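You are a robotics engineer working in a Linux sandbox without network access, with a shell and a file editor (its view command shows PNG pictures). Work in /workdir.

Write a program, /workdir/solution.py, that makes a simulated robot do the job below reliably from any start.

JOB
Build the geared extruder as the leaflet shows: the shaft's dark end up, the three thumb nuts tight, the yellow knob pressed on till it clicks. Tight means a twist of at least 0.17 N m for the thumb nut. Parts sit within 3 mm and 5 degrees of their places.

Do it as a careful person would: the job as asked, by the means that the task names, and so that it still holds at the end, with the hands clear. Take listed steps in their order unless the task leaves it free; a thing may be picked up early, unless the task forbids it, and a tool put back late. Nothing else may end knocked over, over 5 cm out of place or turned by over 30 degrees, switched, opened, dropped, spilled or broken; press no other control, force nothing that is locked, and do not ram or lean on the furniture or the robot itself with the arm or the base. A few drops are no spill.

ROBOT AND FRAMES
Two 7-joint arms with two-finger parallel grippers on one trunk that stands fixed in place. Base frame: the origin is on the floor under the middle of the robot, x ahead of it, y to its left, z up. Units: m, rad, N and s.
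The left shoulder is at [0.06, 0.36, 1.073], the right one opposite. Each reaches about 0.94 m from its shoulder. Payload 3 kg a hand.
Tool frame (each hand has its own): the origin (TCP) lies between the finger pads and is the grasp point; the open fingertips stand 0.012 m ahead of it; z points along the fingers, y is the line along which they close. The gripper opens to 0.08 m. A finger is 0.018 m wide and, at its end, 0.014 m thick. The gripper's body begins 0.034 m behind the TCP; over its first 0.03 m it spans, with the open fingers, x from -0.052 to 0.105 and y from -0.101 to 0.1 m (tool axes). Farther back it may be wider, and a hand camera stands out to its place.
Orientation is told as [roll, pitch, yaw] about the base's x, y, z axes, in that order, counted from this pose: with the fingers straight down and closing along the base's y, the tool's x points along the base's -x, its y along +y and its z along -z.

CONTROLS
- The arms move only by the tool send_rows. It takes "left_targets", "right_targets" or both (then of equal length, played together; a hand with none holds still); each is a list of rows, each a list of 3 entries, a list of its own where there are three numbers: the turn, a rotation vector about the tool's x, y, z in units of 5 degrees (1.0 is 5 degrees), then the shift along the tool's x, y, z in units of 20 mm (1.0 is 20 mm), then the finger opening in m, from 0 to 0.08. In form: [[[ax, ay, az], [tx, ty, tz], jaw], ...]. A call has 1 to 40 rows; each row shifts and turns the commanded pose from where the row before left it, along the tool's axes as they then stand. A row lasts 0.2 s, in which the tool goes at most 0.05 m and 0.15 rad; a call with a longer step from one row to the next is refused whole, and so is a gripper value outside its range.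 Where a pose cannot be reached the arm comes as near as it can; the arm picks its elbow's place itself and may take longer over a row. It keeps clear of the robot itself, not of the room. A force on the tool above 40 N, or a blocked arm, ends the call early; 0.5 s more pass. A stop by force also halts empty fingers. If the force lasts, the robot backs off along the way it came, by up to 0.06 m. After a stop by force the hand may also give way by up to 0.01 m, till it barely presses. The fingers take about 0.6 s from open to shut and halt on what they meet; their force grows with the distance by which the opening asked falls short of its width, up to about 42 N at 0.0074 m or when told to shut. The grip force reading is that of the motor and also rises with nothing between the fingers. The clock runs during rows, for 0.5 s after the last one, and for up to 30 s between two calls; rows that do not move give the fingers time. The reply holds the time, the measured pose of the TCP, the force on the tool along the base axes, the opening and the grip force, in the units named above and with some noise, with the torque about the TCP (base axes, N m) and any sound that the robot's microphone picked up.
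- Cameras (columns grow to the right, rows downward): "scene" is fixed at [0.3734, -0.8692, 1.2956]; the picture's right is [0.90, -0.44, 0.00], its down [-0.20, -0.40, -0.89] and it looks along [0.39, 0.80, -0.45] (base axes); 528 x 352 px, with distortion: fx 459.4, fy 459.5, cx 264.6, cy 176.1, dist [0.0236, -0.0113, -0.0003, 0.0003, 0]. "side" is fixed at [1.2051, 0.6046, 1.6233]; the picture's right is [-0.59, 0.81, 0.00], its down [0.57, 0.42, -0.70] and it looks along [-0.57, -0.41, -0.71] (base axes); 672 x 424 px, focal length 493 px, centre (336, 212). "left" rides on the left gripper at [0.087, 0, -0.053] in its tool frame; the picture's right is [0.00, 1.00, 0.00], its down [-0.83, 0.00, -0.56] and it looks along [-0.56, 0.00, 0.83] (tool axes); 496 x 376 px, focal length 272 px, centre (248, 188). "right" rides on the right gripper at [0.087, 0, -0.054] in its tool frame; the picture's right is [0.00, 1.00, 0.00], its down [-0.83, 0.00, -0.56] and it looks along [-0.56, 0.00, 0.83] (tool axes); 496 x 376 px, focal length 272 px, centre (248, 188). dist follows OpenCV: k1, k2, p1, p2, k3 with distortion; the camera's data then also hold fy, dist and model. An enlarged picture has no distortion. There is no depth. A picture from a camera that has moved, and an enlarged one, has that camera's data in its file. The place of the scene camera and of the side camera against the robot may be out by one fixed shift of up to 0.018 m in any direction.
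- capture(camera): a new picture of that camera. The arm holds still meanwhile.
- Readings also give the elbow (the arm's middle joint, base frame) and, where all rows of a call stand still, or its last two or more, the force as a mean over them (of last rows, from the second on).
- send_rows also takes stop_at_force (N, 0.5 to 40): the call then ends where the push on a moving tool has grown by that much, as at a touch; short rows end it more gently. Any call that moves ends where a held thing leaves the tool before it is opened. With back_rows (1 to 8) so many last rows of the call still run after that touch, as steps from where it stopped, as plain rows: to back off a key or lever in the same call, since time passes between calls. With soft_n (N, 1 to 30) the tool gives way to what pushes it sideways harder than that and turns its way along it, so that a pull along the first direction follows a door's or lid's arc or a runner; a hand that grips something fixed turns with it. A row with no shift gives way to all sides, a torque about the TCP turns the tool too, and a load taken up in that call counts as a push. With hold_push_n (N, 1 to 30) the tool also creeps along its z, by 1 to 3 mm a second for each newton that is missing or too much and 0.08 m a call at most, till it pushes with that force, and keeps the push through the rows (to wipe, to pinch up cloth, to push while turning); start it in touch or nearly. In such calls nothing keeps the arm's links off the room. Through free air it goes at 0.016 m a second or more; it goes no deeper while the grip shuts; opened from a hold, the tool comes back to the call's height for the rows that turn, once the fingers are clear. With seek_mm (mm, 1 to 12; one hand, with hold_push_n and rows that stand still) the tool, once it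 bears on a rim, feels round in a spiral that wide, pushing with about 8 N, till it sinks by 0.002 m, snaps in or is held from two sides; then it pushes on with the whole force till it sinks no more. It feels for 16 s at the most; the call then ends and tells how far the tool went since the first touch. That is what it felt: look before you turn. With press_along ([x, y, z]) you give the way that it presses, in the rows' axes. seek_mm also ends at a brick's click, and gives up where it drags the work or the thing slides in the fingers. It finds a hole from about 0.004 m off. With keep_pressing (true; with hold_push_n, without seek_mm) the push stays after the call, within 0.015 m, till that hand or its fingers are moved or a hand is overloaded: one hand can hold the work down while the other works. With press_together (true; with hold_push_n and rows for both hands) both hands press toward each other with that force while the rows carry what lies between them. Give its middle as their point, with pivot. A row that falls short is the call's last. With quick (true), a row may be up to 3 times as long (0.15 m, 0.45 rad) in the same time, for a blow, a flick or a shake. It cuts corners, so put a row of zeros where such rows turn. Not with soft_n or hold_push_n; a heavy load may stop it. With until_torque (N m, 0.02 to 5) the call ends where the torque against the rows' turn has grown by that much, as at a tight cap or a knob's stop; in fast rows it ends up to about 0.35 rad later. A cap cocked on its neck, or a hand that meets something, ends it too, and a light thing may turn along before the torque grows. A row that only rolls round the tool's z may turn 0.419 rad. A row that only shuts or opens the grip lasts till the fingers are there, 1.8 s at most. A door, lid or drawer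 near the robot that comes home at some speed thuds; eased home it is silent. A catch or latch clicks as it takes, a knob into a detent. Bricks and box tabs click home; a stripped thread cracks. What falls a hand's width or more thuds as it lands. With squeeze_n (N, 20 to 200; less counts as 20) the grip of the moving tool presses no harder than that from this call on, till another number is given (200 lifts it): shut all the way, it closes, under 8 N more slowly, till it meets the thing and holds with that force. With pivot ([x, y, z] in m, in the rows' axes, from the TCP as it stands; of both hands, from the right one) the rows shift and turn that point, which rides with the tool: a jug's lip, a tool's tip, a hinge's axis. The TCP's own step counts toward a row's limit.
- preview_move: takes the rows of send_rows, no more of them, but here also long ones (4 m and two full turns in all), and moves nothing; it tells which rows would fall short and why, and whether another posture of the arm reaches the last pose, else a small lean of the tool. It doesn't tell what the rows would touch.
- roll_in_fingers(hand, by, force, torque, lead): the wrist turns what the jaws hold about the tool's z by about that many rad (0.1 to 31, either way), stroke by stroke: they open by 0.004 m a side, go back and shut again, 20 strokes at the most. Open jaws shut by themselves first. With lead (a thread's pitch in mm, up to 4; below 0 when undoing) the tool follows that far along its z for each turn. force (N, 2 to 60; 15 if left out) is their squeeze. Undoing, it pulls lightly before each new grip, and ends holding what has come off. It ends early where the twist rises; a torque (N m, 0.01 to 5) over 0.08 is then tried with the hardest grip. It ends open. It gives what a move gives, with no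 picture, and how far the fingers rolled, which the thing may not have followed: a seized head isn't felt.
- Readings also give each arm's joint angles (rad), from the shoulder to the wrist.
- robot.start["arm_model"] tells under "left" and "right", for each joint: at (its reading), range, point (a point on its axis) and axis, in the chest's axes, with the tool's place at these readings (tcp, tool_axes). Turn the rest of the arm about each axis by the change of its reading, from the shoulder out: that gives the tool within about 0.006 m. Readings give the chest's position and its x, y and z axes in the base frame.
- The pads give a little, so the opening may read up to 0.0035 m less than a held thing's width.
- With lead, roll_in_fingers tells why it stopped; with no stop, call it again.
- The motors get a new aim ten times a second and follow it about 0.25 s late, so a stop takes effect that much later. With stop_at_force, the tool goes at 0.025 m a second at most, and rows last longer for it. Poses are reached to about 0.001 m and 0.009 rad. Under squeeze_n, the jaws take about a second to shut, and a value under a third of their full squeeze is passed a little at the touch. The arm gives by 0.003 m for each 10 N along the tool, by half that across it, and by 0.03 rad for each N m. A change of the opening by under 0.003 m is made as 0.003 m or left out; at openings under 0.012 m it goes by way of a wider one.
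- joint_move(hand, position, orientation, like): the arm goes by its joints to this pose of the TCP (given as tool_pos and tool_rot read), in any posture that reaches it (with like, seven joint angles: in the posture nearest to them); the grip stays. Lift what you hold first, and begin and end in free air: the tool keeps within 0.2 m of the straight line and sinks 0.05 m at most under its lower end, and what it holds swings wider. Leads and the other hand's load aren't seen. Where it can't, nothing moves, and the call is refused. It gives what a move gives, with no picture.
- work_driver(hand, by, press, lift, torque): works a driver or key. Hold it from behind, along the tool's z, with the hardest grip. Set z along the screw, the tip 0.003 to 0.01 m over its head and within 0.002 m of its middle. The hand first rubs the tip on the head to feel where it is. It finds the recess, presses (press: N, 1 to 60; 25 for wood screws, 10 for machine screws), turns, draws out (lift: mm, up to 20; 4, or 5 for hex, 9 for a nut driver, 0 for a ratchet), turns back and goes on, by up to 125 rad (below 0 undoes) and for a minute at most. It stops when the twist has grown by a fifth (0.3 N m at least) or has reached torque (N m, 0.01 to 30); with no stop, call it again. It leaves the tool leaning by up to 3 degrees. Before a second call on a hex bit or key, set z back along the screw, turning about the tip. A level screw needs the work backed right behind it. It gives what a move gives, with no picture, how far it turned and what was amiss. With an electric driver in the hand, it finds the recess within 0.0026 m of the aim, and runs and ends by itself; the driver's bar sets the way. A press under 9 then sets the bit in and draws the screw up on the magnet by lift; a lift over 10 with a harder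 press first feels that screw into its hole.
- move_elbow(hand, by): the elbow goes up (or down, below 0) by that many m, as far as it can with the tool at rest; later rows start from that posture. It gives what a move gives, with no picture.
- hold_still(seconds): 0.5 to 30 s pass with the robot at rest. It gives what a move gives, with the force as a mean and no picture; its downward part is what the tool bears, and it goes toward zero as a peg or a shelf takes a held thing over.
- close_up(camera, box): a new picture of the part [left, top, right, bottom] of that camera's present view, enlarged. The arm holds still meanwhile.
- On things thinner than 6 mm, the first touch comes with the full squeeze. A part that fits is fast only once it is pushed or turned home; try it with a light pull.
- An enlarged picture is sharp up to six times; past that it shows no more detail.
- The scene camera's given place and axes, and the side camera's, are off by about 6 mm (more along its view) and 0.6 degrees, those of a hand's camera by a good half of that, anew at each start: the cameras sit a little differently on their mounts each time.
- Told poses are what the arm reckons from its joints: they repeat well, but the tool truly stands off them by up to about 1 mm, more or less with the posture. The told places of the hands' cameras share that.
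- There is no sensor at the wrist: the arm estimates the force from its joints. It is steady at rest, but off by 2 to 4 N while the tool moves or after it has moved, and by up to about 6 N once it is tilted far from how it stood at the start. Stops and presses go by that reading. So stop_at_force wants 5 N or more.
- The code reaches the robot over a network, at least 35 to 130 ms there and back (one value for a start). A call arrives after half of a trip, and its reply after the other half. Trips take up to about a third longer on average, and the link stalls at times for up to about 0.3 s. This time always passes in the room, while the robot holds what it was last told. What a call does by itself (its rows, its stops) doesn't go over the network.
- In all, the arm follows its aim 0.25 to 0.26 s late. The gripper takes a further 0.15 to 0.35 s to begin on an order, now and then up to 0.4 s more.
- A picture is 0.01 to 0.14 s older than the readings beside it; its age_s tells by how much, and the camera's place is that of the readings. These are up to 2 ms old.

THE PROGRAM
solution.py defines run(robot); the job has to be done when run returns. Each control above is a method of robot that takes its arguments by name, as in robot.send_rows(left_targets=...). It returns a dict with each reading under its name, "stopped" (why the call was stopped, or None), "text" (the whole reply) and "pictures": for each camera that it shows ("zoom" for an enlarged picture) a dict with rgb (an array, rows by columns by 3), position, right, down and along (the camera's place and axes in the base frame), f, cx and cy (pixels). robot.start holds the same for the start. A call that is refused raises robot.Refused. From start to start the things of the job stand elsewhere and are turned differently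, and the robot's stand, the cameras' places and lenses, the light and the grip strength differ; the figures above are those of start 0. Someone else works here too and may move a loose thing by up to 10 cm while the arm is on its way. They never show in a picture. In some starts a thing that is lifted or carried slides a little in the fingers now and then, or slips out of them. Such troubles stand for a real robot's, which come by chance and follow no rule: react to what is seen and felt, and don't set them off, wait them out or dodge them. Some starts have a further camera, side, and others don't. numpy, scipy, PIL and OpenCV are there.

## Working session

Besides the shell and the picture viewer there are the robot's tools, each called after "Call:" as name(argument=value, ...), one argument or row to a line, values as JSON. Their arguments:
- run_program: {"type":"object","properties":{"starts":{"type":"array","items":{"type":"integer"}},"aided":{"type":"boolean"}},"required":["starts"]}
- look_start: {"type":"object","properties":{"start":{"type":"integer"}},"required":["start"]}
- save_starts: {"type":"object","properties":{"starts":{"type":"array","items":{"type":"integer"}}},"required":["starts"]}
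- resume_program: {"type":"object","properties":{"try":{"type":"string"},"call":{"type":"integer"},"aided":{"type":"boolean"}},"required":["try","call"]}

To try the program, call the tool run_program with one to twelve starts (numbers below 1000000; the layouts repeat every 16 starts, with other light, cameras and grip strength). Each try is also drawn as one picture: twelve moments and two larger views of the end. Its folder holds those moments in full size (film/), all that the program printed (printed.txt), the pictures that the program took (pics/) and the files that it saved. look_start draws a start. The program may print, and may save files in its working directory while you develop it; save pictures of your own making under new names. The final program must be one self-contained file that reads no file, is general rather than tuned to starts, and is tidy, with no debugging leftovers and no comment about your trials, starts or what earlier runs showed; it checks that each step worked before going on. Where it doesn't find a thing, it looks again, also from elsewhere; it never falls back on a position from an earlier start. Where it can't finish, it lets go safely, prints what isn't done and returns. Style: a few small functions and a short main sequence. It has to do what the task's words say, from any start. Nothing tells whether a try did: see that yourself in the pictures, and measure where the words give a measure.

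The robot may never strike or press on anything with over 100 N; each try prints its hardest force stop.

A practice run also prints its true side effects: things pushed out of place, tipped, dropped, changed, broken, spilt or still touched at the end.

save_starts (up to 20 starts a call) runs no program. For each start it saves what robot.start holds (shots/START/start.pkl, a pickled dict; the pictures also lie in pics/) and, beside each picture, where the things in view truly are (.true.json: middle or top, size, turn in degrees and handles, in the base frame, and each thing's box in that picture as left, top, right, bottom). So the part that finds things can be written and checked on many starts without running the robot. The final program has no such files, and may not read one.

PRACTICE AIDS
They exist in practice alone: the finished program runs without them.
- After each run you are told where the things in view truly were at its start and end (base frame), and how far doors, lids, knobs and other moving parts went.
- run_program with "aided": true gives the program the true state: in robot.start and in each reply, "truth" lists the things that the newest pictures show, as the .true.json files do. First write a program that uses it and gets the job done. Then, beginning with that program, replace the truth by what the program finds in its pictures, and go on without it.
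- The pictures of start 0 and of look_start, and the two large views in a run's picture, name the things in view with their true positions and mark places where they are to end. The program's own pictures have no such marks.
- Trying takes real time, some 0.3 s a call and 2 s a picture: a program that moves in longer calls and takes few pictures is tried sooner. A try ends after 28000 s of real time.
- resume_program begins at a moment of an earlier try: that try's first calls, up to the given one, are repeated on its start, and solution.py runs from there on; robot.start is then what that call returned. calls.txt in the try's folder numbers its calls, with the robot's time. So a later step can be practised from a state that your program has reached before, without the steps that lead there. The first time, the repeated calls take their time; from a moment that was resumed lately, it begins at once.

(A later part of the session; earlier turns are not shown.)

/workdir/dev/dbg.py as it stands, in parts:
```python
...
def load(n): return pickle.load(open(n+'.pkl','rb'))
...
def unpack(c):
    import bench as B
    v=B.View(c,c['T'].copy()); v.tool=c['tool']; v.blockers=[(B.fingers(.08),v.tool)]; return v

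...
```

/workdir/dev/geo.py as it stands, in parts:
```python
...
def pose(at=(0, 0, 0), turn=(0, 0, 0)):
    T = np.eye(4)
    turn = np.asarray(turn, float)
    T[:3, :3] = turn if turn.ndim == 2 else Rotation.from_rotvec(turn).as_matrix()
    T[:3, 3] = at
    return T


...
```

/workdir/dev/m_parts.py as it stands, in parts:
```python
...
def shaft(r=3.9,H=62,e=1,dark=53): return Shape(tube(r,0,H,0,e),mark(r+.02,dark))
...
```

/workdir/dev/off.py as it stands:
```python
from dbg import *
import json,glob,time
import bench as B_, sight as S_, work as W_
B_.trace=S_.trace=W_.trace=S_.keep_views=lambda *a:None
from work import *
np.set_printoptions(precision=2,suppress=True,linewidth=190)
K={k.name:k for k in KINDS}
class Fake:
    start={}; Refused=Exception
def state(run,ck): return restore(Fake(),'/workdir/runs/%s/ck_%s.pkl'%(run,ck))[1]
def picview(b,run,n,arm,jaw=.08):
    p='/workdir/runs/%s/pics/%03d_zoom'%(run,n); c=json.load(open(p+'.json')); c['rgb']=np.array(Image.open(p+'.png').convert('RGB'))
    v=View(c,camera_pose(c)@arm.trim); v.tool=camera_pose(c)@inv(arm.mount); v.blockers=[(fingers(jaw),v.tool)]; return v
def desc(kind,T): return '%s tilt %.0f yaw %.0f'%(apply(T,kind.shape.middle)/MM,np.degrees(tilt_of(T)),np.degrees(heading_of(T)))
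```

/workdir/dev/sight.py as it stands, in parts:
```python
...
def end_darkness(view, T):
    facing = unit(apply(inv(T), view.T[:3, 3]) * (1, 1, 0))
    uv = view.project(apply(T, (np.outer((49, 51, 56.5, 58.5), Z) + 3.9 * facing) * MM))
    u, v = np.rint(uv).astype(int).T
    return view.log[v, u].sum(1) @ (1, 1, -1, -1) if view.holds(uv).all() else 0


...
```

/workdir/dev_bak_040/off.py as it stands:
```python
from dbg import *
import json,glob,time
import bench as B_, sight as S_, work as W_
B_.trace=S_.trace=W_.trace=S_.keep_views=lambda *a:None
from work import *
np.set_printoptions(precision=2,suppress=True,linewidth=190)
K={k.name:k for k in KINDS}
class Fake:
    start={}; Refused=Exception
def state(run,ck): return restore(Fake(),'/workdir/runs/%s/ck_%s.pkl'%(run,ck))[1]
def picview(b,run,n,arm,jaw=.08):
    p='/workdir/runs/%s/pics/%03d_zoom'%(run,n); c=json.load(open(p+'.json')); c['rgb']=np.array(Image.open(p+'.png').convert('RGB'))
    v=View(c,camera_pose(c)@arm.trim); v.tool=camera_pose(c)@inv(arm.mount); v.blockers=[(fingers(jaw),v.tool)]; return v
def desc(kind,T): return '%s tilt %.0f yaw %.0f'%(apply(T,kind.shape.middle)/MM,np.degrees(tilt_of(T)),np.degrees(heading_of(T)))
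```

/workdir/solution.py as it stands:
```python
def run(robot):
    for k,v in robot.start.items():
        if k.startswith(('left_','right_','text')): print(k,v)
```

```bash
cd /workdir/dev; cat > t_why.py <<'E'
from off import *
for f in sorted(glob.glob('/workdir/runs/04[1]*/v*shaft.pkl')):
    c=load(f[:-4]); T=c['found'][2]; views=[unpack(p) for p in c['views']]
    if c['found'][1]>.55: print(f[14:],desc(SHAFT,T),T[:3,2],[round(float(sum(end_darkness(v,P) for v in views)),1) for P in (T,T@pose(62*MM*Z)@FLIP)])
E
python3 t_why.py; grep -h "^    v" ../runs/041_start1/log.txt | tail -33 | awk '$3>.5' | cut -c1-100; ls /tmp/ref*.pkl | wc -l; (python3 t_plan.py bearing 0 1 3 10 13 | grep -v costs | cut -c1-170)
```

```text
041_start0/v026_shaft.pkl [746.09 303.97 779.43] tilt 0 yaw 1 [-0. -0.  1.] [10.6, 5.2]
041_start1/v026_shaft.pkl [745.56 204.89 780.61] tilt 0 yaw 1 [-0.  0.  1.] [11.4, 5.8]
041_start10/v026_shaft.pkl [745.34 255.06 779.13] tilt 0 yaw 0 [-0.  0.  1.] [10.7, 5.9]
041_start12/v026_shaft.pkl [744.23 304.52 780.07] tilt 0 yaw 0 [-0.  0.  1.] [11.1, 5.5]
041_start13/v026_shaft.pkl [745.65 354.98 780.01] tilt 0 yaw 1 [0. 0. 1.] [10.8, 6.2]
041_start14/v026_shaft.pkl [745.94 305.32 779.58] tilt 0 yaw 1 [-0.  0.  1.] [10.9, 5.6]
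041_start14/v044_shaft.pkl [746.66 -60.37 779.44] tilt 0 yaw 113 [0.01 0.   1.  ] [11.1, 2.0]
041_start14/v045_shaft.pkl [746.54 -60.18 779.83] tilt 0 yaw -2 [0. 0. 1.] [10.4, 1.3]
041_start15/v026_shaft.pkl [746.03 205.32 779.9 ] tilt 0 yaw 0 [-0. -0.  1.] [10.9, 5.0]
041_start15/v027_shaft.pkl [745.64 205.36 780.32] tilt 0 yaw 1 [-0. -0.  1.] [11.1, 6.0]
041_start2/v026_shaft.pkl [745.19 205.03 779.95] tilt 0 yaw 1 [-0.  0.  1.] [10.9, 4.6]
041_start2/v046_shaft.pkl [804.03 -28.25 753.37] tilt 90 yaw 141 [-0.7  -0.71  0.  ] [12.9, 0.3]
041_start2/v047_shaft.pkl [804.81 -28.27 752.21] tilt 90 yaw 135 [-0.7  -0.71 -0.  ] [12.2, 0.2]
041_start2/v049_shaft.pkl [804.48 -28.26 752.71] tilt 90 yaw -45 [-0.7  -0.71  0.  ] [13.1, 0.2]
041_start2/v051_shaft.pkl [804.65 -28.31 752.5 ] tilt 90 yaw 135 [-0.7  -0.71 -0.  ] [12.5, 0.6]
041_start2/v053_shaft.pkl [804.26 -28.47 753.02] tilt 90 yaw -45 [-0.7  -0.71  0.  ] [12.7, 0.5]
041_start4/v032_shaft.pkl [745.23 205.24 779.33] tilt 0 yaw -0 [-0. -0.  1.] [10.6, 5.4]
041_start7/v026_shaft.pkl [745.63 304.55 780.22] tilt 0 yaw 0 [0. 0. 1.] [11.5, 5.7]
041_start7/v027_shaft.pkl [745.73 304.69 780.1 ] tilt 0 yaw -3 [0. 0. 1.] [11.4, 6.2]
041_start9/v026_shaft.pkl [744.59 304.43 780.42] tilt 0 yaw -0 [-0.  0.  1.] [10.8, 5.4]
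    v063_sleeve score 0.74 like 0.00 weight 46 at [886.7   5.5 754.6] tilt 0.0 low 12.2
    v065_sleeve score 0.72 like 0.00 weight 44 at [886.3   5.5 754.9] tilt 0.0 low 12.5
    v067_sleeve score 0.62 like 0.00 weight 27 at [887.7   5.5 753.8] tilt 0.8 low 11.3
    v069_sleeve score 0.75 like 0.00 weight 47 at [887.6   5.7 753.8] tilt 0.0 low 11.4
    v071_sleeve score 0.55 like 0.00 weight 11 at [745.4  24.7 752.2] tilt 0.0 low 9.8
    v073_sleeve score 0.70 like 0.00 weight 1 at [749.7 204.4 758.6] tilt 59.9 low 11.3
    v083_sleeve score 0.67 like 0.00 weight 38 at [886.8   5.6 754.3] tilt 0.0 low 11.9
    v085_sleeve score 0.73 like 0.00 weight 45 at [888.2   5.8 753.4] tilt 0.0 low 11.0
    v087_sleeve score 0.70 like 0.00 weight 41 at [887.5   5.7 753.8] tilt 0.0 low 11.4
    v089_sleeve score 0.73 like 0.00 weight 45 at [886.9   5.6 754.4] tilt 0.0 low 12.0
    v092_sleeve score 0.53 like 0.00 weight 10 at [745.6  24.8 752.1] tilt 0.0 low 9.7
    v104_sleeve score 0.74 like 0.00 weight 47 at [886.9   5.6 754.4] tilt 0.0 low 12.0
16
layout 0 [795. -15. 798.]
bearing direct left cost 7.5 g 4.9 tilt 0>0 lean 16>16 w22 tcp [ 4.1  0.  18. ] z -1.8 closing 98 post [0.62, -0.41, 0.53, -1.17] [0.71, -0.28, 1.01, -1.14] call 0 cpu 12
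bearing staging left cost 2.7 g 2.0 tilt 0>0 lean 0>0 w22 tcp [ 0.   0.  15.2] z -58.0 closing 30 post [0.63, 0.0, 0.74, -1.03] [0.53, 0.0, 0.49, -2.33] call 0 cpu 21
bearing direct right cost 6.2 g 3.1 tilt 0>0 lean 8>8 w22 tcp [ 3.3  0.  16.3] z 26.1 closing 135 post [0.7, 0.01, 0.81, -0.04] [0.71, -0.15, 1.11, 1.29] call 0 cpu 25
bearing direct left cost 2.9 g 1.5 tilt 0>0 lean 12>12 w22 tcp [-2.6  0.  14. ] z 48.1 closing 158 post [0.61, -0.32, 0.72, -1.76] [0.69, 0.02, 0.87, 0.09] call 0 cpu 25
layout 1 [ 795. -115.  798.]
bearing direct right cost 4.6 g 2.6 tilt 0>0 lean 0>0 w22 tcp [ 0.  0. 16.] z -1.8 closing -90 post [0.7, 0.0, 1.04, -1.23] [0.69, 0.0, 1.02, -1.25] call 0 cpu 29
bearing direct right cost 5.4 g 2.4 tilt 0>0 lean 8>8 w22 tcp [ 3.3  0.  15.2] z 26.1 closing 135 post [0.71, -0.01, 0.94, 0.04] [0.67, -0.16, 0.92, 1.19] call 0 cpu 32
bearing direct right cost 4.3 g 1.9 tilt 0>0 lean 22>22 w22 tcp [-2.1  0.  14.9] z 48.1 closing -120 post [0.71, 0.11, 0.6, -0.24] [0.64, 0.45, 0.63, -1.1] call 0 cpu 32
layout 3 [795.  85. 798.]
bearing direct left cost 4.3 g 2.6 tilt 0>0 lean 0>0 w22 tcp [ 0.  0. 16.] z -1.8 closing 90 post [0.62, 0.0, 0.72, -0.85] [0.7, 0.0, 1.06, -1.21] call 0 cpu 36
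bearing direct left cost 4.4 g 2.9 tilt 0>0 lean 4>4 w22 tcp [ 4.1  0.  15.8] z 26.1 closing 135 post [0.6, 0.08, 0.62, 0.84] [0.7, -0.03, 1.01, -0.42] call 0 cpu 40
bearing direct left cost 2.2 g 1.2 tilt 0>0 lean 4>4 w22 tcp [-0.9  0.  13. ] z 48.1 closing 165 post [0.59, 0.0, 0.57, 0.03] [0.68, 0.01, 0.98, 0.1] call 0 cpu 41
layout 10 [795. -65. 798.]
bearing direct right cost 6.8 g 3.6 tilt 0>0 lean 8>8 w22 tcp [ 5.8  0.  16.3] z -1.8 closing -90 post [0.71, -0.08, 0.95, 0.5] [0.7, 0.15, 1.01, -1.29] call 0 cpu 45
bearing staging left cost 2.6 g 2.0 tilt 0>0 lean 0>0 w22 tcp [ 0.   0.  15.2] z -58.0 closing 30 post [0.64, 0.0, 0.78, 1.23] [0.55, 0.0, 0.53, -2.25] call 0 cpu 53
bearing direct right cost 4.8 g 2.9 tilt 0>0 lean 4>4 w22 tcp [ 4.1  0.  15.8] z 26.1 closing 135 post [0.68, -0.06, 0.83, 0.75] [0.69, -0.07, 1.04, 1.19] call 0 cpu 55
bearing direct left cost 3.9 g 1.9 tilt 0>0 lean 22>22 w22 tcp [-2.1  0.  14.9] z 48.1 closing 150 post [0.65, -0.46, 0.95, -2.12] [0.69, 0.0, 0.64, 0.0] call 0 cpu 56
layout 13 [795.  35. 798.]
bearing direct left cost 5.9 g 3.9 tilt 0>0 lean 4>4 w22 tcp [-0.9  0.  16.6] z -1.8 closing 90 post [0.62, 0.05, 0.64, 0.45] [0.71, -0.07, 1.12, -1.2] call 0 cpu 61
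bearing direct left cost 4.9 g 2.4 tilt 0>0 lean 8>8 w22 tcp [ 3.3  0.  15.2] z 26.1 closing 135 post [0.6, 0.17, 0.55, 0.84] [0.7, -0.06, 0.97, -0.38] call 0 cpu 64
bearing direct left cost 2.5 g 1.4 tilt 0>0 lean 8>8 w22 tcp [-1.7  0.  13.5] z 48.1 closing 165 post [0.61, -0.21, 0.72, -1.8] [0.69, 0.03, 0.92, 0.17] call 0 cpu 65
```

```bash
cd /workdir; ls dev; wc -l dev/*.py; python3 dev/build.py /workdir/solution.py; wc -l solution.py; cat dev/build.py
```

```text
__pycache__
arm.py
bench.py
build.py
campaign1.py
campaign2.py
dbg.py
ed.py
geo.py
he8.pkl
inh.py
kit.py
lg
lib.py
m_base.py
m_fing.py
m_he.py
m_parts.py
main.py
meas.py
off.py
ortho.py
plan.py
sight.py
st.py
stub.py
t_asm.py
t_asm2.py
t_asm3.py
t_cov.py
t_dbg.py
t_edge.py
t_ex.py
t_hand.py
t_inh.py
t_inh2.py
t_insp.py
t_loc.py
t_log.py
t_one.py
t_path.py
t_plan.py
t_pose.py
t_push.py
t_scan.py
t_sep.py
t_spots.py
t_str.py
t_surv.py
t_table.py
t_trk.py
t_tune.py
t_vr.py
t_why.py
t_why2.py
truthy.py
work.py
x_lean.py
   184 dev/arm.py
   175 dev/bench.py
     6 dev/build.py
    44 dev/campaign1.py
    35 dev/campaign2.py
   149 dev/dbg.py
     4 dev/ed.py
   280 dev/geo.py
    16 dev/inh.py
    90 dev/kit.py
    66 dev/lib.py
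    23 dev/m_base.py
    35 dev/m_fing.py
    32 dev/m_he.py
    50 dev/m_parts.py
    22 dev/main.py
    25 dev/meas.py
    14 dev/off.py
    12 dev/ortho.py
   114 dev/plan.py
   205 dev/sight.py
    24 dev/st.py
     4 dev/stub.py
    10 dev/t_asm.py
    17 dev/t_asm2.py
    19 dev/t_asm3.py
    19 dev/t_cov.py
    12 dev/t_dbg.py
    13 dev/t_edge.py
    11 dev/t_ex.py
    26 dev/t_hand.py
    21 dev/t_inh.py
    14 dev/t_inh2.py
    25 dev/t_insp.py
    25 dev/t_loc.py
     9 dev/t_log.py
    10 dev/t_one.py
    11 dev/t_path.py
    36 dev/t_plan.py
    26 dev/t_pose.py
    18 dev/t_push.py
    18 dev/t_scan.py
    22 dev/t_sep.py
    16 dev/t_spots.py
    10 dev/t_str.py
    17 dev/t_surv.py
    11 dev/t_table.py
    12 dev/t_trk.py
    30 dev/t_tune.py
     7 dev/t_vr.py
     4 dev/t_why.py
    11 dev/t_why2.py
    14 dev/truthy.py
   569 dev/work.py
    34 dev/x_lean.py
  2706 total
1607 solution.py
import re,sys
mods='geo arm kit plan bench sight work main'.split(); parts=[]
for m in mods:
    L=[l for l in open('/workdir/dev/%s.py'%m).read().splitlines() if not l.endswith('#D') and not re.match(r'from (%s) import \*'%'|'.join(mods),l)]
    parts.append('\n'.join(L).strip('\n'))
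open(sys.argv[1],'w').write('\n\n\n'.join(parts)+'\n')
```

```bash
cd /workdir; sed -n 1,520p solution.py
```

```text
from collections import namedtuple
from contextlib import suppress
from copy import copy
from functools import cache, partial
from itertools import chain, islice, product, zip_longest

import cv2
import numpy as np
from numpy.linalg import inv, norm
from scipy.spatial.transform import Rotation

MM = 1e-3
X, Y, Z = np.eye(3)


def unit(v):
    return v / (norm(v, axis=-1, keepdims=True) + 1e-12)


def pose(at=(0, 0, 0), turn=(0, 0, 0)):
    T = np.eye(4)
    turn = np.asarray(turn, float)
    T[:3, :3] = turn if turn.ndim == 2 else Rotation.from_rotvec(turn).as_matrix()
    T[:3, 3] = at
    return T


def apply(T, points):
    return points @ T[:3, :3].T + T[:3, 3]


def turn_of(T):
    return Rotation.from_matrix(T[:3, :3]).as_rotvec()


def nudged(T, step):
    return pose(T[:3, 3] + step[:3], Rotation.from_rotvec(step[3:]).as_matrix() @ T[:3, :3])


def gap_between(A, B):
    return np.r_[B[:3, 3] - A[:3, 3], turn_of(B @ inv(A))]


def ring(n=32, radii=(1,), phases=None):
    phases = np.arange(len(radii)) / len(radii) if phases is None else np.array(phases)
    a = 2 * np.pi * (np.arange(n)[:, None] + phases).ravel() / n
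    return np.tile(radii, n)[:, None] * np.c_[np.cos(a), np.sin(a)]


def hull(*discs):
    points = np.vstack([ring(24) * r + (x, y) for x, y, r in discs]).astype(np.float32)
    return cv2.convexHull(points)[:, 0].astype(float)


FACETS = np.vstack([np.c_[ring(24), np.zeros(24)], Z, -Z])


def lathe(profile, outline=ring(), at=(0, 0, 0), turn=(0, 0, 0), solid=True):
    T = pose(np.array(at) * MM, turn)
    local = np.array([np.c_[outline * r, np.full(len(outline), z)] for r, z in profile]) * MM
    V = apply(T, local)
    W = np.roll(V, -1, 1)
    N = unit(np.cross(W[:-1] - V[1:], W[1:] - V[:-1]))
    edges = np.vstack([np.concatenate(e, -1).reshape(-1, 12) for e in (
        (V[1:-1], W[1:-1], N[:-1], N[1:]), (V[:-1], V[1:], np.roll(N, 1, 1), N))])
    normals = FACETS @ T[:3, :3].T
    planes = np.c_[normals, -(V.reshape(-1, 3) @ normals.T).max(0)]
    return edges[np.sum(edges[:, 6:9] * edges[:, 9:], 1) < 0.9999], planes if solid else None


def tube(r, z0, z1, bore=0, edge=0, lead=0, **place):
    mouth = [(0, z0)] if not bore else [(bore, (z0 + z1) / 2), (bore, z0 + lead), (bore + lead, z0)]
    half = mouth + [(r - edge, z0), (r, z0 + edge)]
    return lathe(list(dict.fromkeys(half + [(a, z0 + z1 - z) for a, z in half[::-1]][:-1])) + [(half[0][0], z0 + z1 - half[0][1])], **place)


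def slab(outline, z0, z1, **place):
    middle = outline.mean(0)
    at = np.array(place.pop("at", (0, 0, 0))) + pose(turn=place.get("turn", (0, 0, 0)))[:3, :2] @ middle
    return lathe([(0, z0), (1, z0), (1, z1), (0, z1)], outline - middle, at, **place)


def box(x0, x1, y0, y1, z0, z1, **place):
    return slab(np.array([(x0, y0), (x1, y0), (x1, y1), (x0, y1)], float), z0, z1, **place)


def mark(r, z, side=1, **place):
    return lathe([(r + .01, z), (r, z), (r, z - .01 * side)][::side], solid=False, **place)


def depth_in(planes, points):
    return -(planes[..., :3] @ points.T + planes[..., 3:]).max(1)


def cloud_of(pieces, pitch=5 * MM):
    points = []
    for edges, planes in pieces:
        if planes is not None:
            low, high = edges[:, :3].min(0), edges[:, :3].max(0)
            count = int(norm(edges[:, 3:6] - edges[:, :3], axis=1).max() / (pitch / 3)) + 2
            top = np.mgrid[low[0]:high[0]:pitch, low[1]:high[1]:pitch, high[2] - 1e-5:high[2]:1].reshape(3, -1).T
            points += [np.linspace(edges[:, :3], edges[:, 3:6], count).reshape(-1, 3), top[depth_in(planes[None], top)[0] > 0]]
    points = np.vstack(points)
    points = points[np.argsort(-points[:, 2] - norm(points[:, :2], axis=1) / 2)]
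    return points[np.unique(np.floor(points / (pitch / 2)), axis=0, return_index=True)[1]]


def shape_of(*pieces, spacing=1.0):
    rows = []
    for edges, own in pieces:
        a, b = edges[:, :3], edges[:, 3:6]
        length = norm(b - a, axis=1)
        count = np.ceil(length / (spacing * MM)).astype(int)
        k = np.repeat(np.arange(len(a)), count)
        share = (np.arange(len(k)) - (np.cumsum(count) - count)[k] + .5) / count[k]
        p, n1, n2 = a[k] + (b - a)[k] * share[:, None], edges[k, 6:9], edges[k, 9:]
        keep = np.ones(len(k), bool)
        others = np.array([q for _, q in pieces if q is not None and q is not own])
        if own is not None and len(others):
            u, v, w = ((depth_in(others, p + .2 * MM * unit(d)) > 0).any(0) for d in (n1 - n2, n2 - n1, n1 + n2))
            keep = np.where(np.sum(n1 * n2, 1) > .8, ~w, (w == (u | v)) & ~(u & v))
        rows.append(np.c_[p, unit(b - a)[k], n1, n2, length[k] / count[k] / MM][keep])
    return Shape(np.vstack(rows), np.array([p for _, p in pieces if p is not None]))


def joined(members):
    rows = [np.c_[apply(T, s.points), s.tangents @ T[:3, :3].T, s.n1 @ T[:3, :3].T, s.n2 @ T[:3, :3].T, s.weights] for s, T in members]
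    return Shape(np.vstack(rows), np.vstack([s.planes @ inv(T) for s, T in members]))


class Shape:
    def __init__(self, rows, planes):
        self.planes = planes
        self.points, self.tangents, self.n1, self.n2 = np.split(rows[:, :12], 4, 1)
        self.weights = rows[:, 12]
        self.sharp = np.sum(self.n1 * self.n2, 1) < .8
        self.middle = (self.points.min(0) + self.points.max(0)) / 2
        self.radius = norm(self.points - self.middle, axis=1).max()

    def hides(self, points, eye, grow):
        start = (self.planes[..., :3] @ points.T + self.planes[..., 3:] - grow).astype(np.float32)
        end = (self.planes[..., :3] @ eye + self.planes[..., 3] - grow).astype(np.float32)[..., None]
        t = start / (start - end + 1e-12)
        enter = np.where(start > 0, np.where(end > 0, 2, t), 0).max(1)
        leave = np.where(end > 0, t, 1).min(1)
        return (enter < leave).any(0)

    def seen_from(self, eye):
        ray = eye - self.points
        f1, f2 = np.sum(ray * self.n1, 1) > 0, np.sum(ray * self.n2, 1) > 0
        k = np.flatnonzero((f1 != f2) | (self.sharp & f1))
        return k[~self.hides(self.points[k], eye, -.9 * MM)]


def distinct(pixels):
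    pixels = np.rint(pixels).astype(np.int32)
    _, first, back = np.unique(pixels @ (1, 2 ** 20), return_index=True, return_inverse=True)
    return pixels[first], back


class View:
    def __init__(self, picture, T):
        self.rgb, self.T, self.f = picture["rgb"], T, picture["f"]
        self.centre = np.array([picture["cx"], picture["cy"]]) - .5
        self.log = cv2.GaussianBlur(np.log(self.rgb.astype(np.float32) + 20), (0, 0), .8)
        self.blockers, self.grains = [], {}

    def shift(self, T):
        self.T, self.blockers = T @ self.T, [(shape, T @ S) for shape, S in self.blockers]

    def tinted(self, likeness):
        view = copy(self)
        view.log, view.grains = np.sqrt(likeness(self.log), dtype=np.float32)[..., None] * np.float32((.3, .3, .3)), {}
        return view

    def project(self, points):
        q = apply(inv(self.T), points)
        return self.centre + self.f * q[..., :2] / np.maximum(q[..., 2:], MM)

    def holds(self, uv, margin=3):
        return np.all((uv >= margin) & (uv < np.array(self.rgb.shape[1::-1]) - 1 - margin), -1)

    def outline(self, shape, T, others=()):
        eye = self.T[:3, 3]
        k = shape.seen_from(apply(inv(T), eye))
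        k = k[self.holds(self.project(apply(T, shape.points[k])))]
        for other, S in [*(b for b in self.blockers if b[0] is not shape), *others]:
            k = k[~other.hides(apply(inv(S) @ T, shape.points[k]), apply(inv(S), eye), .4 * MM)]
        points = apply(T, shape.points[k])
        uv = self.project(points)
        along = self.project(points + MM * shape.tangents[k] @ T[:3, :3].T) - uv
        return k, uv, unit(along), shape.weights[k] * norm(along, axis=1) * norm(points - eye, axis=1) / (self.f * MM)

    def colours(self, shape, T):
        eye, middle = self.T[:3, 3], apply(T, shape.middle)
        behind = middle + shape.radius * (unit(middle - eye) + grid((1, 1, 0), .08) @ self.T[:3, :3].T)
        uv = self.project(behind)
        u, v = np.rint(uv[shape.hides(apply(inv(T), behind), apply(inv(T), eye), -.7 * MM) & self.holds(uv)]).astype(int).T
        return self.log[v, u]

    def grain(self, shrink):
        if shrink not in self.grains:
            small = cv2.blur(self.log, (shrink | 1, shrink | 1))[::shrink, ::shrink]
            small = cv2.GaussianBlur(small, (0, 0), .7)
            slope = (cv2.Sobel(small, -1, 1, 0) + 1j * cv2.Sobel(small, -1, 0, 1)) / 8
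            self.grains[shrink] = np.pad((slope ** 2).sum(2) / ((abs(slope) ** 2).sum(2) + .04 ** 2), 1).astype(np.complex64)
        return self.grains[shrink]

    def match(self, shape, T, shifts, blur, others=()):
        _, uv, along, weight = self.outline(shape, T, others)
        middle = apply(T, shape.middle)
        shrink = max(1, round(blur * self.f / norm(middle - self.T[:3, 3])))
        grain = self.grain(shrink)
        cells, cell = distinct(uv / shrink)
        moves, move = distinct((self.project(middle + shifts) - self.project(middle)) / shrink)
        template = np.zeros(len(cells), np.complex64)
        np.add.at(template, cell, weight * (along @ (1, -1j)) ** 2)
        column, row = ((moves[:, k, None] + cells[:, k] + 1).clip(0, grain.shape[1 - k] - 1) for k in range(2))
        return -(grain.take(row * grain.shape[1] + column) @ template).real[move], weight.sum()

    def edges_across(self, uv, along, reach):
        across = np.c_[-along[:, 1], along[:, 0]]
        s = np.arange(-reach - 4, reach + 5)
        line = uv[:, None] + s[:, None] * across[:, None]
        grids = [(line + t * along[:, None]).astype(np.float32) for t in (-2, 0, 2)]
        strip = sum(cv2.remap(self.log, g, None, cv2.INTER_LINEAR, borderMode=cv2.BORDER_REPLICATE) for g in grids) / 3
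        g = norm(strip[:, 2:] - strip[:, :-2], axis=2)
        left, mid, right = g[:, 2:-4], g[:, 3:-3], g[:, 4:-2]
        peak = (mid > left) & (mid >= right)
        offset = s[4:-4] + np.where(peak, .5 * (right - left) / (2 * mid - left - right + 1e-9), 0)
        height = mid - np.minimum(g[:, :-6], g[:, 6:])
        return across, offset, peak * height ** 2 / (height ** 2 + .055 ** 2) * (height > .025)


def normal_terms(view, shape, T, blur, others=()):
    k, uv, along, weight = view.outline(shape, T, others)
    if len(k) < 5:
        return np.zeros((0, 7)), np.zeros(0), np.zeros(0), 0, 0
    points = apply(T, shape.points[k])
    q = apply(inv(view.T), points)
    scale = view.f / q[:, 2]
    sigma = max(1., blur * np.median(scale))
    across, offset, strength = view.edges_across(uv, along, int(2.5 * sigma + 1))
    share = strength * np.exp(-.5 * (offset / sigma) ** 2)
    mass = share.sum(1)
    miss = (share * offset).sum(1) / (mass + 1e-9) / scale
    normal = np.c_[across, -np.sum(across * q[:, :2], 1) / q[:, 2]] @ view.T[:3, :3].T
    swelling = np.sum(normal * (points - apply(T, shape.middle)), 1) / shape.radius
    J = np.c_[normal, np.cross(points - T[:3, 3], normal), swelling]
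    w = weight * mass / (mass + .3) / (sigma / scale + .3 * MM) ** 2
    facing = weight * (across @ ring(12)[:6].T).T ** 4
    weakest = np.min(facing @ share.max(1) / (facing.sum(1) + 1e-9))
    return J, miss, w, weakest * weight.sum(), weight.sum()


def fit(views, shape, T, spread, blurs, others=(), anchor=None):
    prior = T if anchor is None else pose(anchor, T[:3, :3])
    for blur in blurs:
        gap = np.r_[gap_between(T, prior), 0]
        A = np.diag(np.maximum(np.r_[np.repeat(spread, 6 // len(spread)), .15 * MM], abs(gap) / 2) ** -2.)
        b, found, total = A @ gap, 0, 0
        for view in views:
            J, miss, w, hit, length = normal_terms(view, shape, T, blur * MM, others)
            A, b = A + J.T @ (J * w[:, None]), b + J.T @ (w * miss)
            found, total = found + hit, total + length
        T = nudged(T, np.linalg.solve(A, b)[:6])
    return T, found / (total + 1e-9)


def grid(reach, step):
    axes = [np.arange(-int(r / step), int(r / step) + 1) * step for r in reach]
    return np.stack(np.meshgrid(*axes), -1).reshape(-1, 3)


def ranked(views, shape, guesses, reach, blur, others=()):
    shifts, found = grid(reach, blur), []
    for T in guesses:
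        hits, length = map(sum, zip(*(view.match(shape, T, shifts, blur, others) for view in views)))
        found.append((hits.max() / np.sqrt(length + 10), pose(shifts[hits.argmax()]) @ T))
    return sorted(found, key=lambda item: -item[0])


UPPER_ARM, FOREARM, FOREARM_BEND, WRIST_OFFSET, WRIST_HEIGHT = .3266, .3928, .2116, .088, .207
FINGERS_DOWN = np.diag([-1., 1., -1., 1.])
FINGERTIP, LAST_RESORT = 12.4 * MM, 40
STILL = [[0, 0, 0], [0, 0, 0]]
FINGER = [(9, 14.2, -6.5, 12.4), (9.5, 17.5, -12, -6.5), (10, 21.5, -18, -12), (11, 27, -34, -18)]
BODY = [(-17.5, 17.5, -102, 102, -55, -33.8), (-30, 30, -102, 102, -110, -55), (-52, -28, -18, 18, -85, -44.5),
        (0, 70, -17, 17, -110, -60), (70, 112, -22, 22, -90, -50), (-55, 55, -55, 55, -260, -105)]
Posture = namedtuple("Posture", "stretch roll bend spin")


def dot(a, b):
    return np.sum(a * b, -1, keepdims=True)


def camera_pose(picture):
    axes = np.c_[picture["right"], picture["down"], picture["along"]]
    return pose(picture["position"], Rotation.from_matrix(axes).as_matrix())


def hand_boxes(jaw):
    w = jaw / 2 / MM
    finger = [(-x, x, w, w + y, z0, z1) for x, y, z0, z1 in FINGER]
    return np.array(finger + BODY).reshape(-1, 3, 2) * MM


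def hand_corners(jaw):
    corners = np.array([c for spans in hand_boxes(jaw) for c in product(*spans)])
    return np.vstack([corners, corners * (1, -1, 1)])


def hand_clearance(tools, jaw, points, enough=.01):
    lowest = (tools[:, 2, :3] @ hand_corners(jaw).T + tools[:, 2, 3:]).min()
    points = points[points[:, 2] > lowest - enough].astype(np.float32)
    back = inv(tools).astype(np.float32)
    x, y, z = (back[:, k, :3] @ points.T + back[:, k, 3:] for k in range(3))
    y, gap = abs(y), np.full(len(tools), enough)
    for (x0, x1), (y0, y1), (z0, z1) in hand_boxes(jaw).tolist():
        outside = np.maximum(np.maximum(abs(x - (x0 + x1) / 2) - (x1 - x0) / 2, abs(y - (y0 + y1) / 2) - (y1 - y0) / 2),
                             abs(z - (z0 + z1) / 2) - (z1 - z0) / 2)
        gap = np.minimum(gap, outside.min(1, initial=enough))
    return gap


class Arm:
    def __init__(self, robot, name):
        self.robot, self.name, self.reading = robot, name, robot.start
        self.side = 1 if name == "left" else -1
        self.shoulder = np.add(robot.start["chest position"], robot.start["arm_model"][name]["point"][0])
        self.jaw = float(min(.08, self.width))
        self.lens = robot.start["pictures"][name]
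        self.mount = inv(self.tool) @ camera_pose(self.lens)
        self.trim, self.aim, self.clicks = np.eye(4), self.tool, 0

    @property
    def tool(self):
        turn = Rotation.from_euler("xyz", self.reading[self.name + "_tool_rot"]).as_matrix()
        return pose(self.reading[self.name + "_tool_pos"], turn) @ FINGERS_DOWN

    @property
    def width(self):
        return self.reading[self.name + "_width"]

    @property
    def is_twisted(self):
        joints = self.reading[self.name + "_joint angles"]
        return abs(joints[2]) > (1.2 if self.jaw else 1.7) or joints[3] < .46 or abs(joints[6] - self.posture(self.tool).spin) > 1.5

    def call(self, control, **args):
        reply = getattr(self.robot, control)(**args)
        if self.name + "_tool_pos" in reply:
            self.reading = reply
        self.clicks += any("heard" in line and ("snap" in line or "click" in line) for line in reply["text"].splitlines())
        return reply

    def wrist(self, at, axis):
        centre = at - WRIST_HEIGHT * axis
        forearm = centre - self.shoulder
        for _ in range(4):
            back = unit(dot(forearm, axis) * axis - forearm)
            span = centre + WRIST_OFFSET * back - self.shoulder
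            d = norm(span, axis=-1, keepdims=True)
            dip = np.arccos(np.clip((d * d + FOREARM ** 2 - UPPER_ARM ** 2) / (2 * d * FOREARM), -1, 1)) + FOREARM_BEND
            forearm = np.cos(dip) * span / d + np.sin(dip) * unit(dot(span / d, Z) * span / d - Z)
        return forearm, back, d

    def posture(self, T):
        x, y, axis, at = np.moveaxis(T[..., :3, :], -1, 0)
        forearm, back, stretch = self.wrist(at, axis)
        across = unit(np.cross(Z, forearm))
        roll = np.arctan2(dot(axis, across), dot(axis, np.cross(across, forearm)))
        bend = np.arctan2(-dot(forearm, back), dot(forearm, axis))
        spin = (self.side * np.arctan2(dot(back, y), dot(back, x)) + 3.93) % (2 * np.pi) - 3.93
        return Posture(*np.array([stretch, roll, bend, spin])[..., 0])

    def strain(self, T):
        stretch, roll, bend, spin = self.posture(T)
        over = np.array([(stretch - .68) / .034, (abs(roll) - 1.3) / 1.1, (.55 - bend) / .27, (abs(spin + .785) - 2.1) / .4]).clip(0)
        return (over ** 2).sum(0) + np.select([over.max(0) < 1, over.max(0) < 1.05], [0, LAST_RESORT], np.inf)

    def within_reach(self, T, stretch=.716):
        """The pose drawn back so far that it does not pull the elbow straight."""
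        return pose(min(0, stretch - self.posture(T).stretch) * unit((T[:3, 3] - self.shoulder) * (1, 1, 0))) @ T

    def posed(self, at, axis, spin):
        back = self.wrist(np.asarray(at, float), axis)[1]
        return pose(at, np.c_[back, np.cross(axis, back), axis]) @ pose(turn=-self.side * spin * Z)

    def path(self, A, B, step):
        start, end = (np.array([T[:3, 3], self.wrist(T[:3, 3], T[:3, 2])[0], self.posture(T)[1:]]) for T in (A, B))
        gap, swing = gap_between(A, B), (end - start)[2]
        straight = max(norm(gap[3:]), abs(swing[0])) < .5
        count = max(norm(gap[:3]) / step, norm(gap[3:] if straight else swing) / min(.4, 5 * step))
        shares = np.linspace(0, 1, int(count) + 2)[1:]
        if straight:
            return [nudged(A, s * gap) for s in shares]
        poses = []
        for at, forearm, (roll, bend, spin) in start + shares[:-1, None, None] * (end - start):
            wrist = pose(turn=roll * unit(forearm)) @ pose(turn=bend * unit(np.cross(Z, forearm)))
            poses.append(self.posed(at, apply(wrist, unit(forearm)), spin))
        return poses + [B]

    def rows(self, poses, stretch=1):
        rows = []
        for T in poses:
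            step = gap_between(self.aim, self.within_reach(T))
            count = int(max(norm(step[:3]) / .048, norm(step[3:]) / .145) / stretch) + 1
            for _ in range(count):
                shift, turn = step.reshape(2, 3) @ self.aim[:3, :3] / count
                rows.append([(turn / np.radians(5)).tolist(), (shift / .02).tolist(), self.jaw])
                self.aim = nudged(self.aim, step / count)
        return rows

    def send(self, rows, steer=True, **options):
        for k in range(0, len(rows), 40):
            stopped = self.call("send_rows", **{self.name + "_targets": rows[k:k + 40]}, **options)["stopped"]
            if stopped:
                break
        error = gap_between(self.aim, self.tool)
        astray = "hold_push_n" in options or norm(error[:3]) > .002 or norm(error[3:]) > .02
        self.aim = nudged(self.aim, error * (1 if stopped or astray and steer else .4 * steer * any(row[:2] != STILL for row in rows)))
        return stopped

    def move(self, *goals, step=.04, **options):
        ends = [self.aim, *goals]
        return self.send(self.rows([T for A, B in zip(ends, goals) for T in self.path(A, B, step)]), **options)

    def press(self, force, poses=None):
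        down = (-self.aim[2, :3]).tolist()
        return self.send(self.rows(poses or [self.aim] * 3), hold_push_n=force, press_along=down)

    def braced(self, T, force):
        outward = unit((T[:3, 3] - self.shoulder) * (1, 1, 0))
        return nudged(T, force * np.r_[-.09 * MM * outward, .0004 * np.cross(Z, outward)])

    def shove(self, force, free=0):
        depths = np.arange(2 * MM, free + .03, 2 * MM)
        poses = [self.braced(pose(-d * Z) @ self.aim, np.clip((d - free) / (.3 * MM), 0, force + 8)) for d in depths]
        return self.send(self.rows(poses), stop_at_force=force)

    def wait(self, rows=2, **options):
        return self.send([STILL + [self.jaw]] * rows, **options)

    def grip(self, jaw, **options):
        self.jaw = float(np.clip(jaw, 0, .08))
        return self.wait(1, **options)

    def untwist(self, T):
        turn = Rotation.from_matrix((T @ FINGERS_DOWN)[:3, :3]).as_euler("xyz")
        like = [0, .3, 0, 1.9, 0, 1, float(self.posture(T).spin)]
        with suppress(self.robot.Refused):
            self.call("joint_move", hand=self.name, position=T[:3, 3].tolist(), orientation=turn.tolist(), like=like)
            self.aim = self.tool

    def picture(self, points):
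        height, width = self.lens["rgb"].shape[:2]
        size = np.array([width, height])
        uv = View(self.lens, self.tool @ self.mount @ self.trim).project(points)
        half = size / 2 * np.clip((np.ptp(uv, axis=0) / size).max(), 1 / 6, 1)
        middle = np.clip((uv.min(0) + uv.max(0)) / 2, half, size - half)
        box = [int(round(v)) for v in (*(middle - half), *(middle + half))]
        return self.call("close_up", camera=self.name, box=box)["pictures"]["zoom"]


POSTS = [(24, 28), (24, -28), (-62, 0)]
POST_TOP, SHAFT_TOP, BOARD_TOP, TABLE_TOP = 52.7, 56, -49, -58
Grip = namedtuple("Grip", "x y bottom top width heading")


def rotations(count):
    return np.array([pose(turn=2 * np.pi * k / count * Z) for k in range(count)])


class Kind:
    def __init__(self, name, tint, *pieces, grips=(), count=1, spins=48, reversible=False, mirrors=False):
        self.name, self.tint, self.count = name, np.array(tint), count
        self.tint_spread = (.24 if mirrors else .13, .13 + .15 * tint[1], .4)
        self.shape, self.grips = shape_of(*pieces), [Grip(*grip) for grip in grips]
        self.spins, self.reversible = rotations(spins), reversible
        self.phases = rotations(4 * spins)[:4 if 1 < spins < 48 else 1]
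        self.height = self.shape.points[:, 2].max()
        self.cloud = cloud_of(pieces)
        if len(self.phases) > 1:
            rim = pieces[0][0][:, :3] / MM
            pieces = tube(norm(rim[:, :2], axis=1).mean(), rim[:, 2].min(), rim[:, 2].max()), *pieces[1:]
        self.rough = shape_of(*pieces, spacing=2)
        leans = np.radians(range(0, 91 if reversible else 181 if spins > 1 else 360, 15))
        self.attitudes = np.vstack([rotations(max(1, round(24 * np.sin(a))) if spins > 1 else 24) @ self.resting(pose(turn=a * Y)) for a in leans])
        askew = product(np.radians((16, -16, 34, -34, 55, -55, 78, -78)), np.radians(range(0, 360, 20))) if spins == 1 else ()
        self.tumbles = np.vstack([self.attitudes, *[rotations(round(20 * np.cos(a))) @ self.resting(pose(turn=a * X) @ pose(turn=b * Y)) for a, b in askew]])
        foot = norm(self.shape.points[self.shape.points[:, 2] < .3 * MM, :2], axis=1).max() if spins > 1 else 0
        self.tipping = np.arctan(foot / (.6 * self.height))

    def resting(self, T):
        return pose(-np.r_[apply(T, self.shape.middle)[:2], apply(T, self.shape.points)[:, 2].min()]) @ T

    def likeness(self, colours):
        tint = colours @ np.array([[1, 0, 0], [-1, 1, 1], [0, -1, 0]], np.float32)
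        return np.exp(-.5 * np.sum(((tint - self.tint) / self.tint_spread) ** 2, -1))


def lobed(n, r, depth):
    return ring(n, r - depth * np.sin(np.pi * np.arange(0, 48, n) / 48) ** 2)


def toothed(n, tip, root):
    return ring(n, (root, tip, tip, root), (-.32, -.1, .1, .32))


def stud(r, z0, z1, edge, at):
    return lathe([(0, z0), (r, z0), (r, z1 - edge), (r - edge, z1), (0, z1)], ring(16), at=(*at, 0))


def cover_arm(x, y):
    return slab(hull((3, 0, 9), (np.hypot(x, y), 0, 9)), 0, 9, turn=np.arctan2(y, x) * Z), mark(3.3, 9, at=(x, y, 0)), mark(3.3, 0, -1, at=(x, y, 0))


def idler_end(side):
    outlet = dict(at=(-16, 0, 22.6), turn=-side * np.pi / 2 * X)
```

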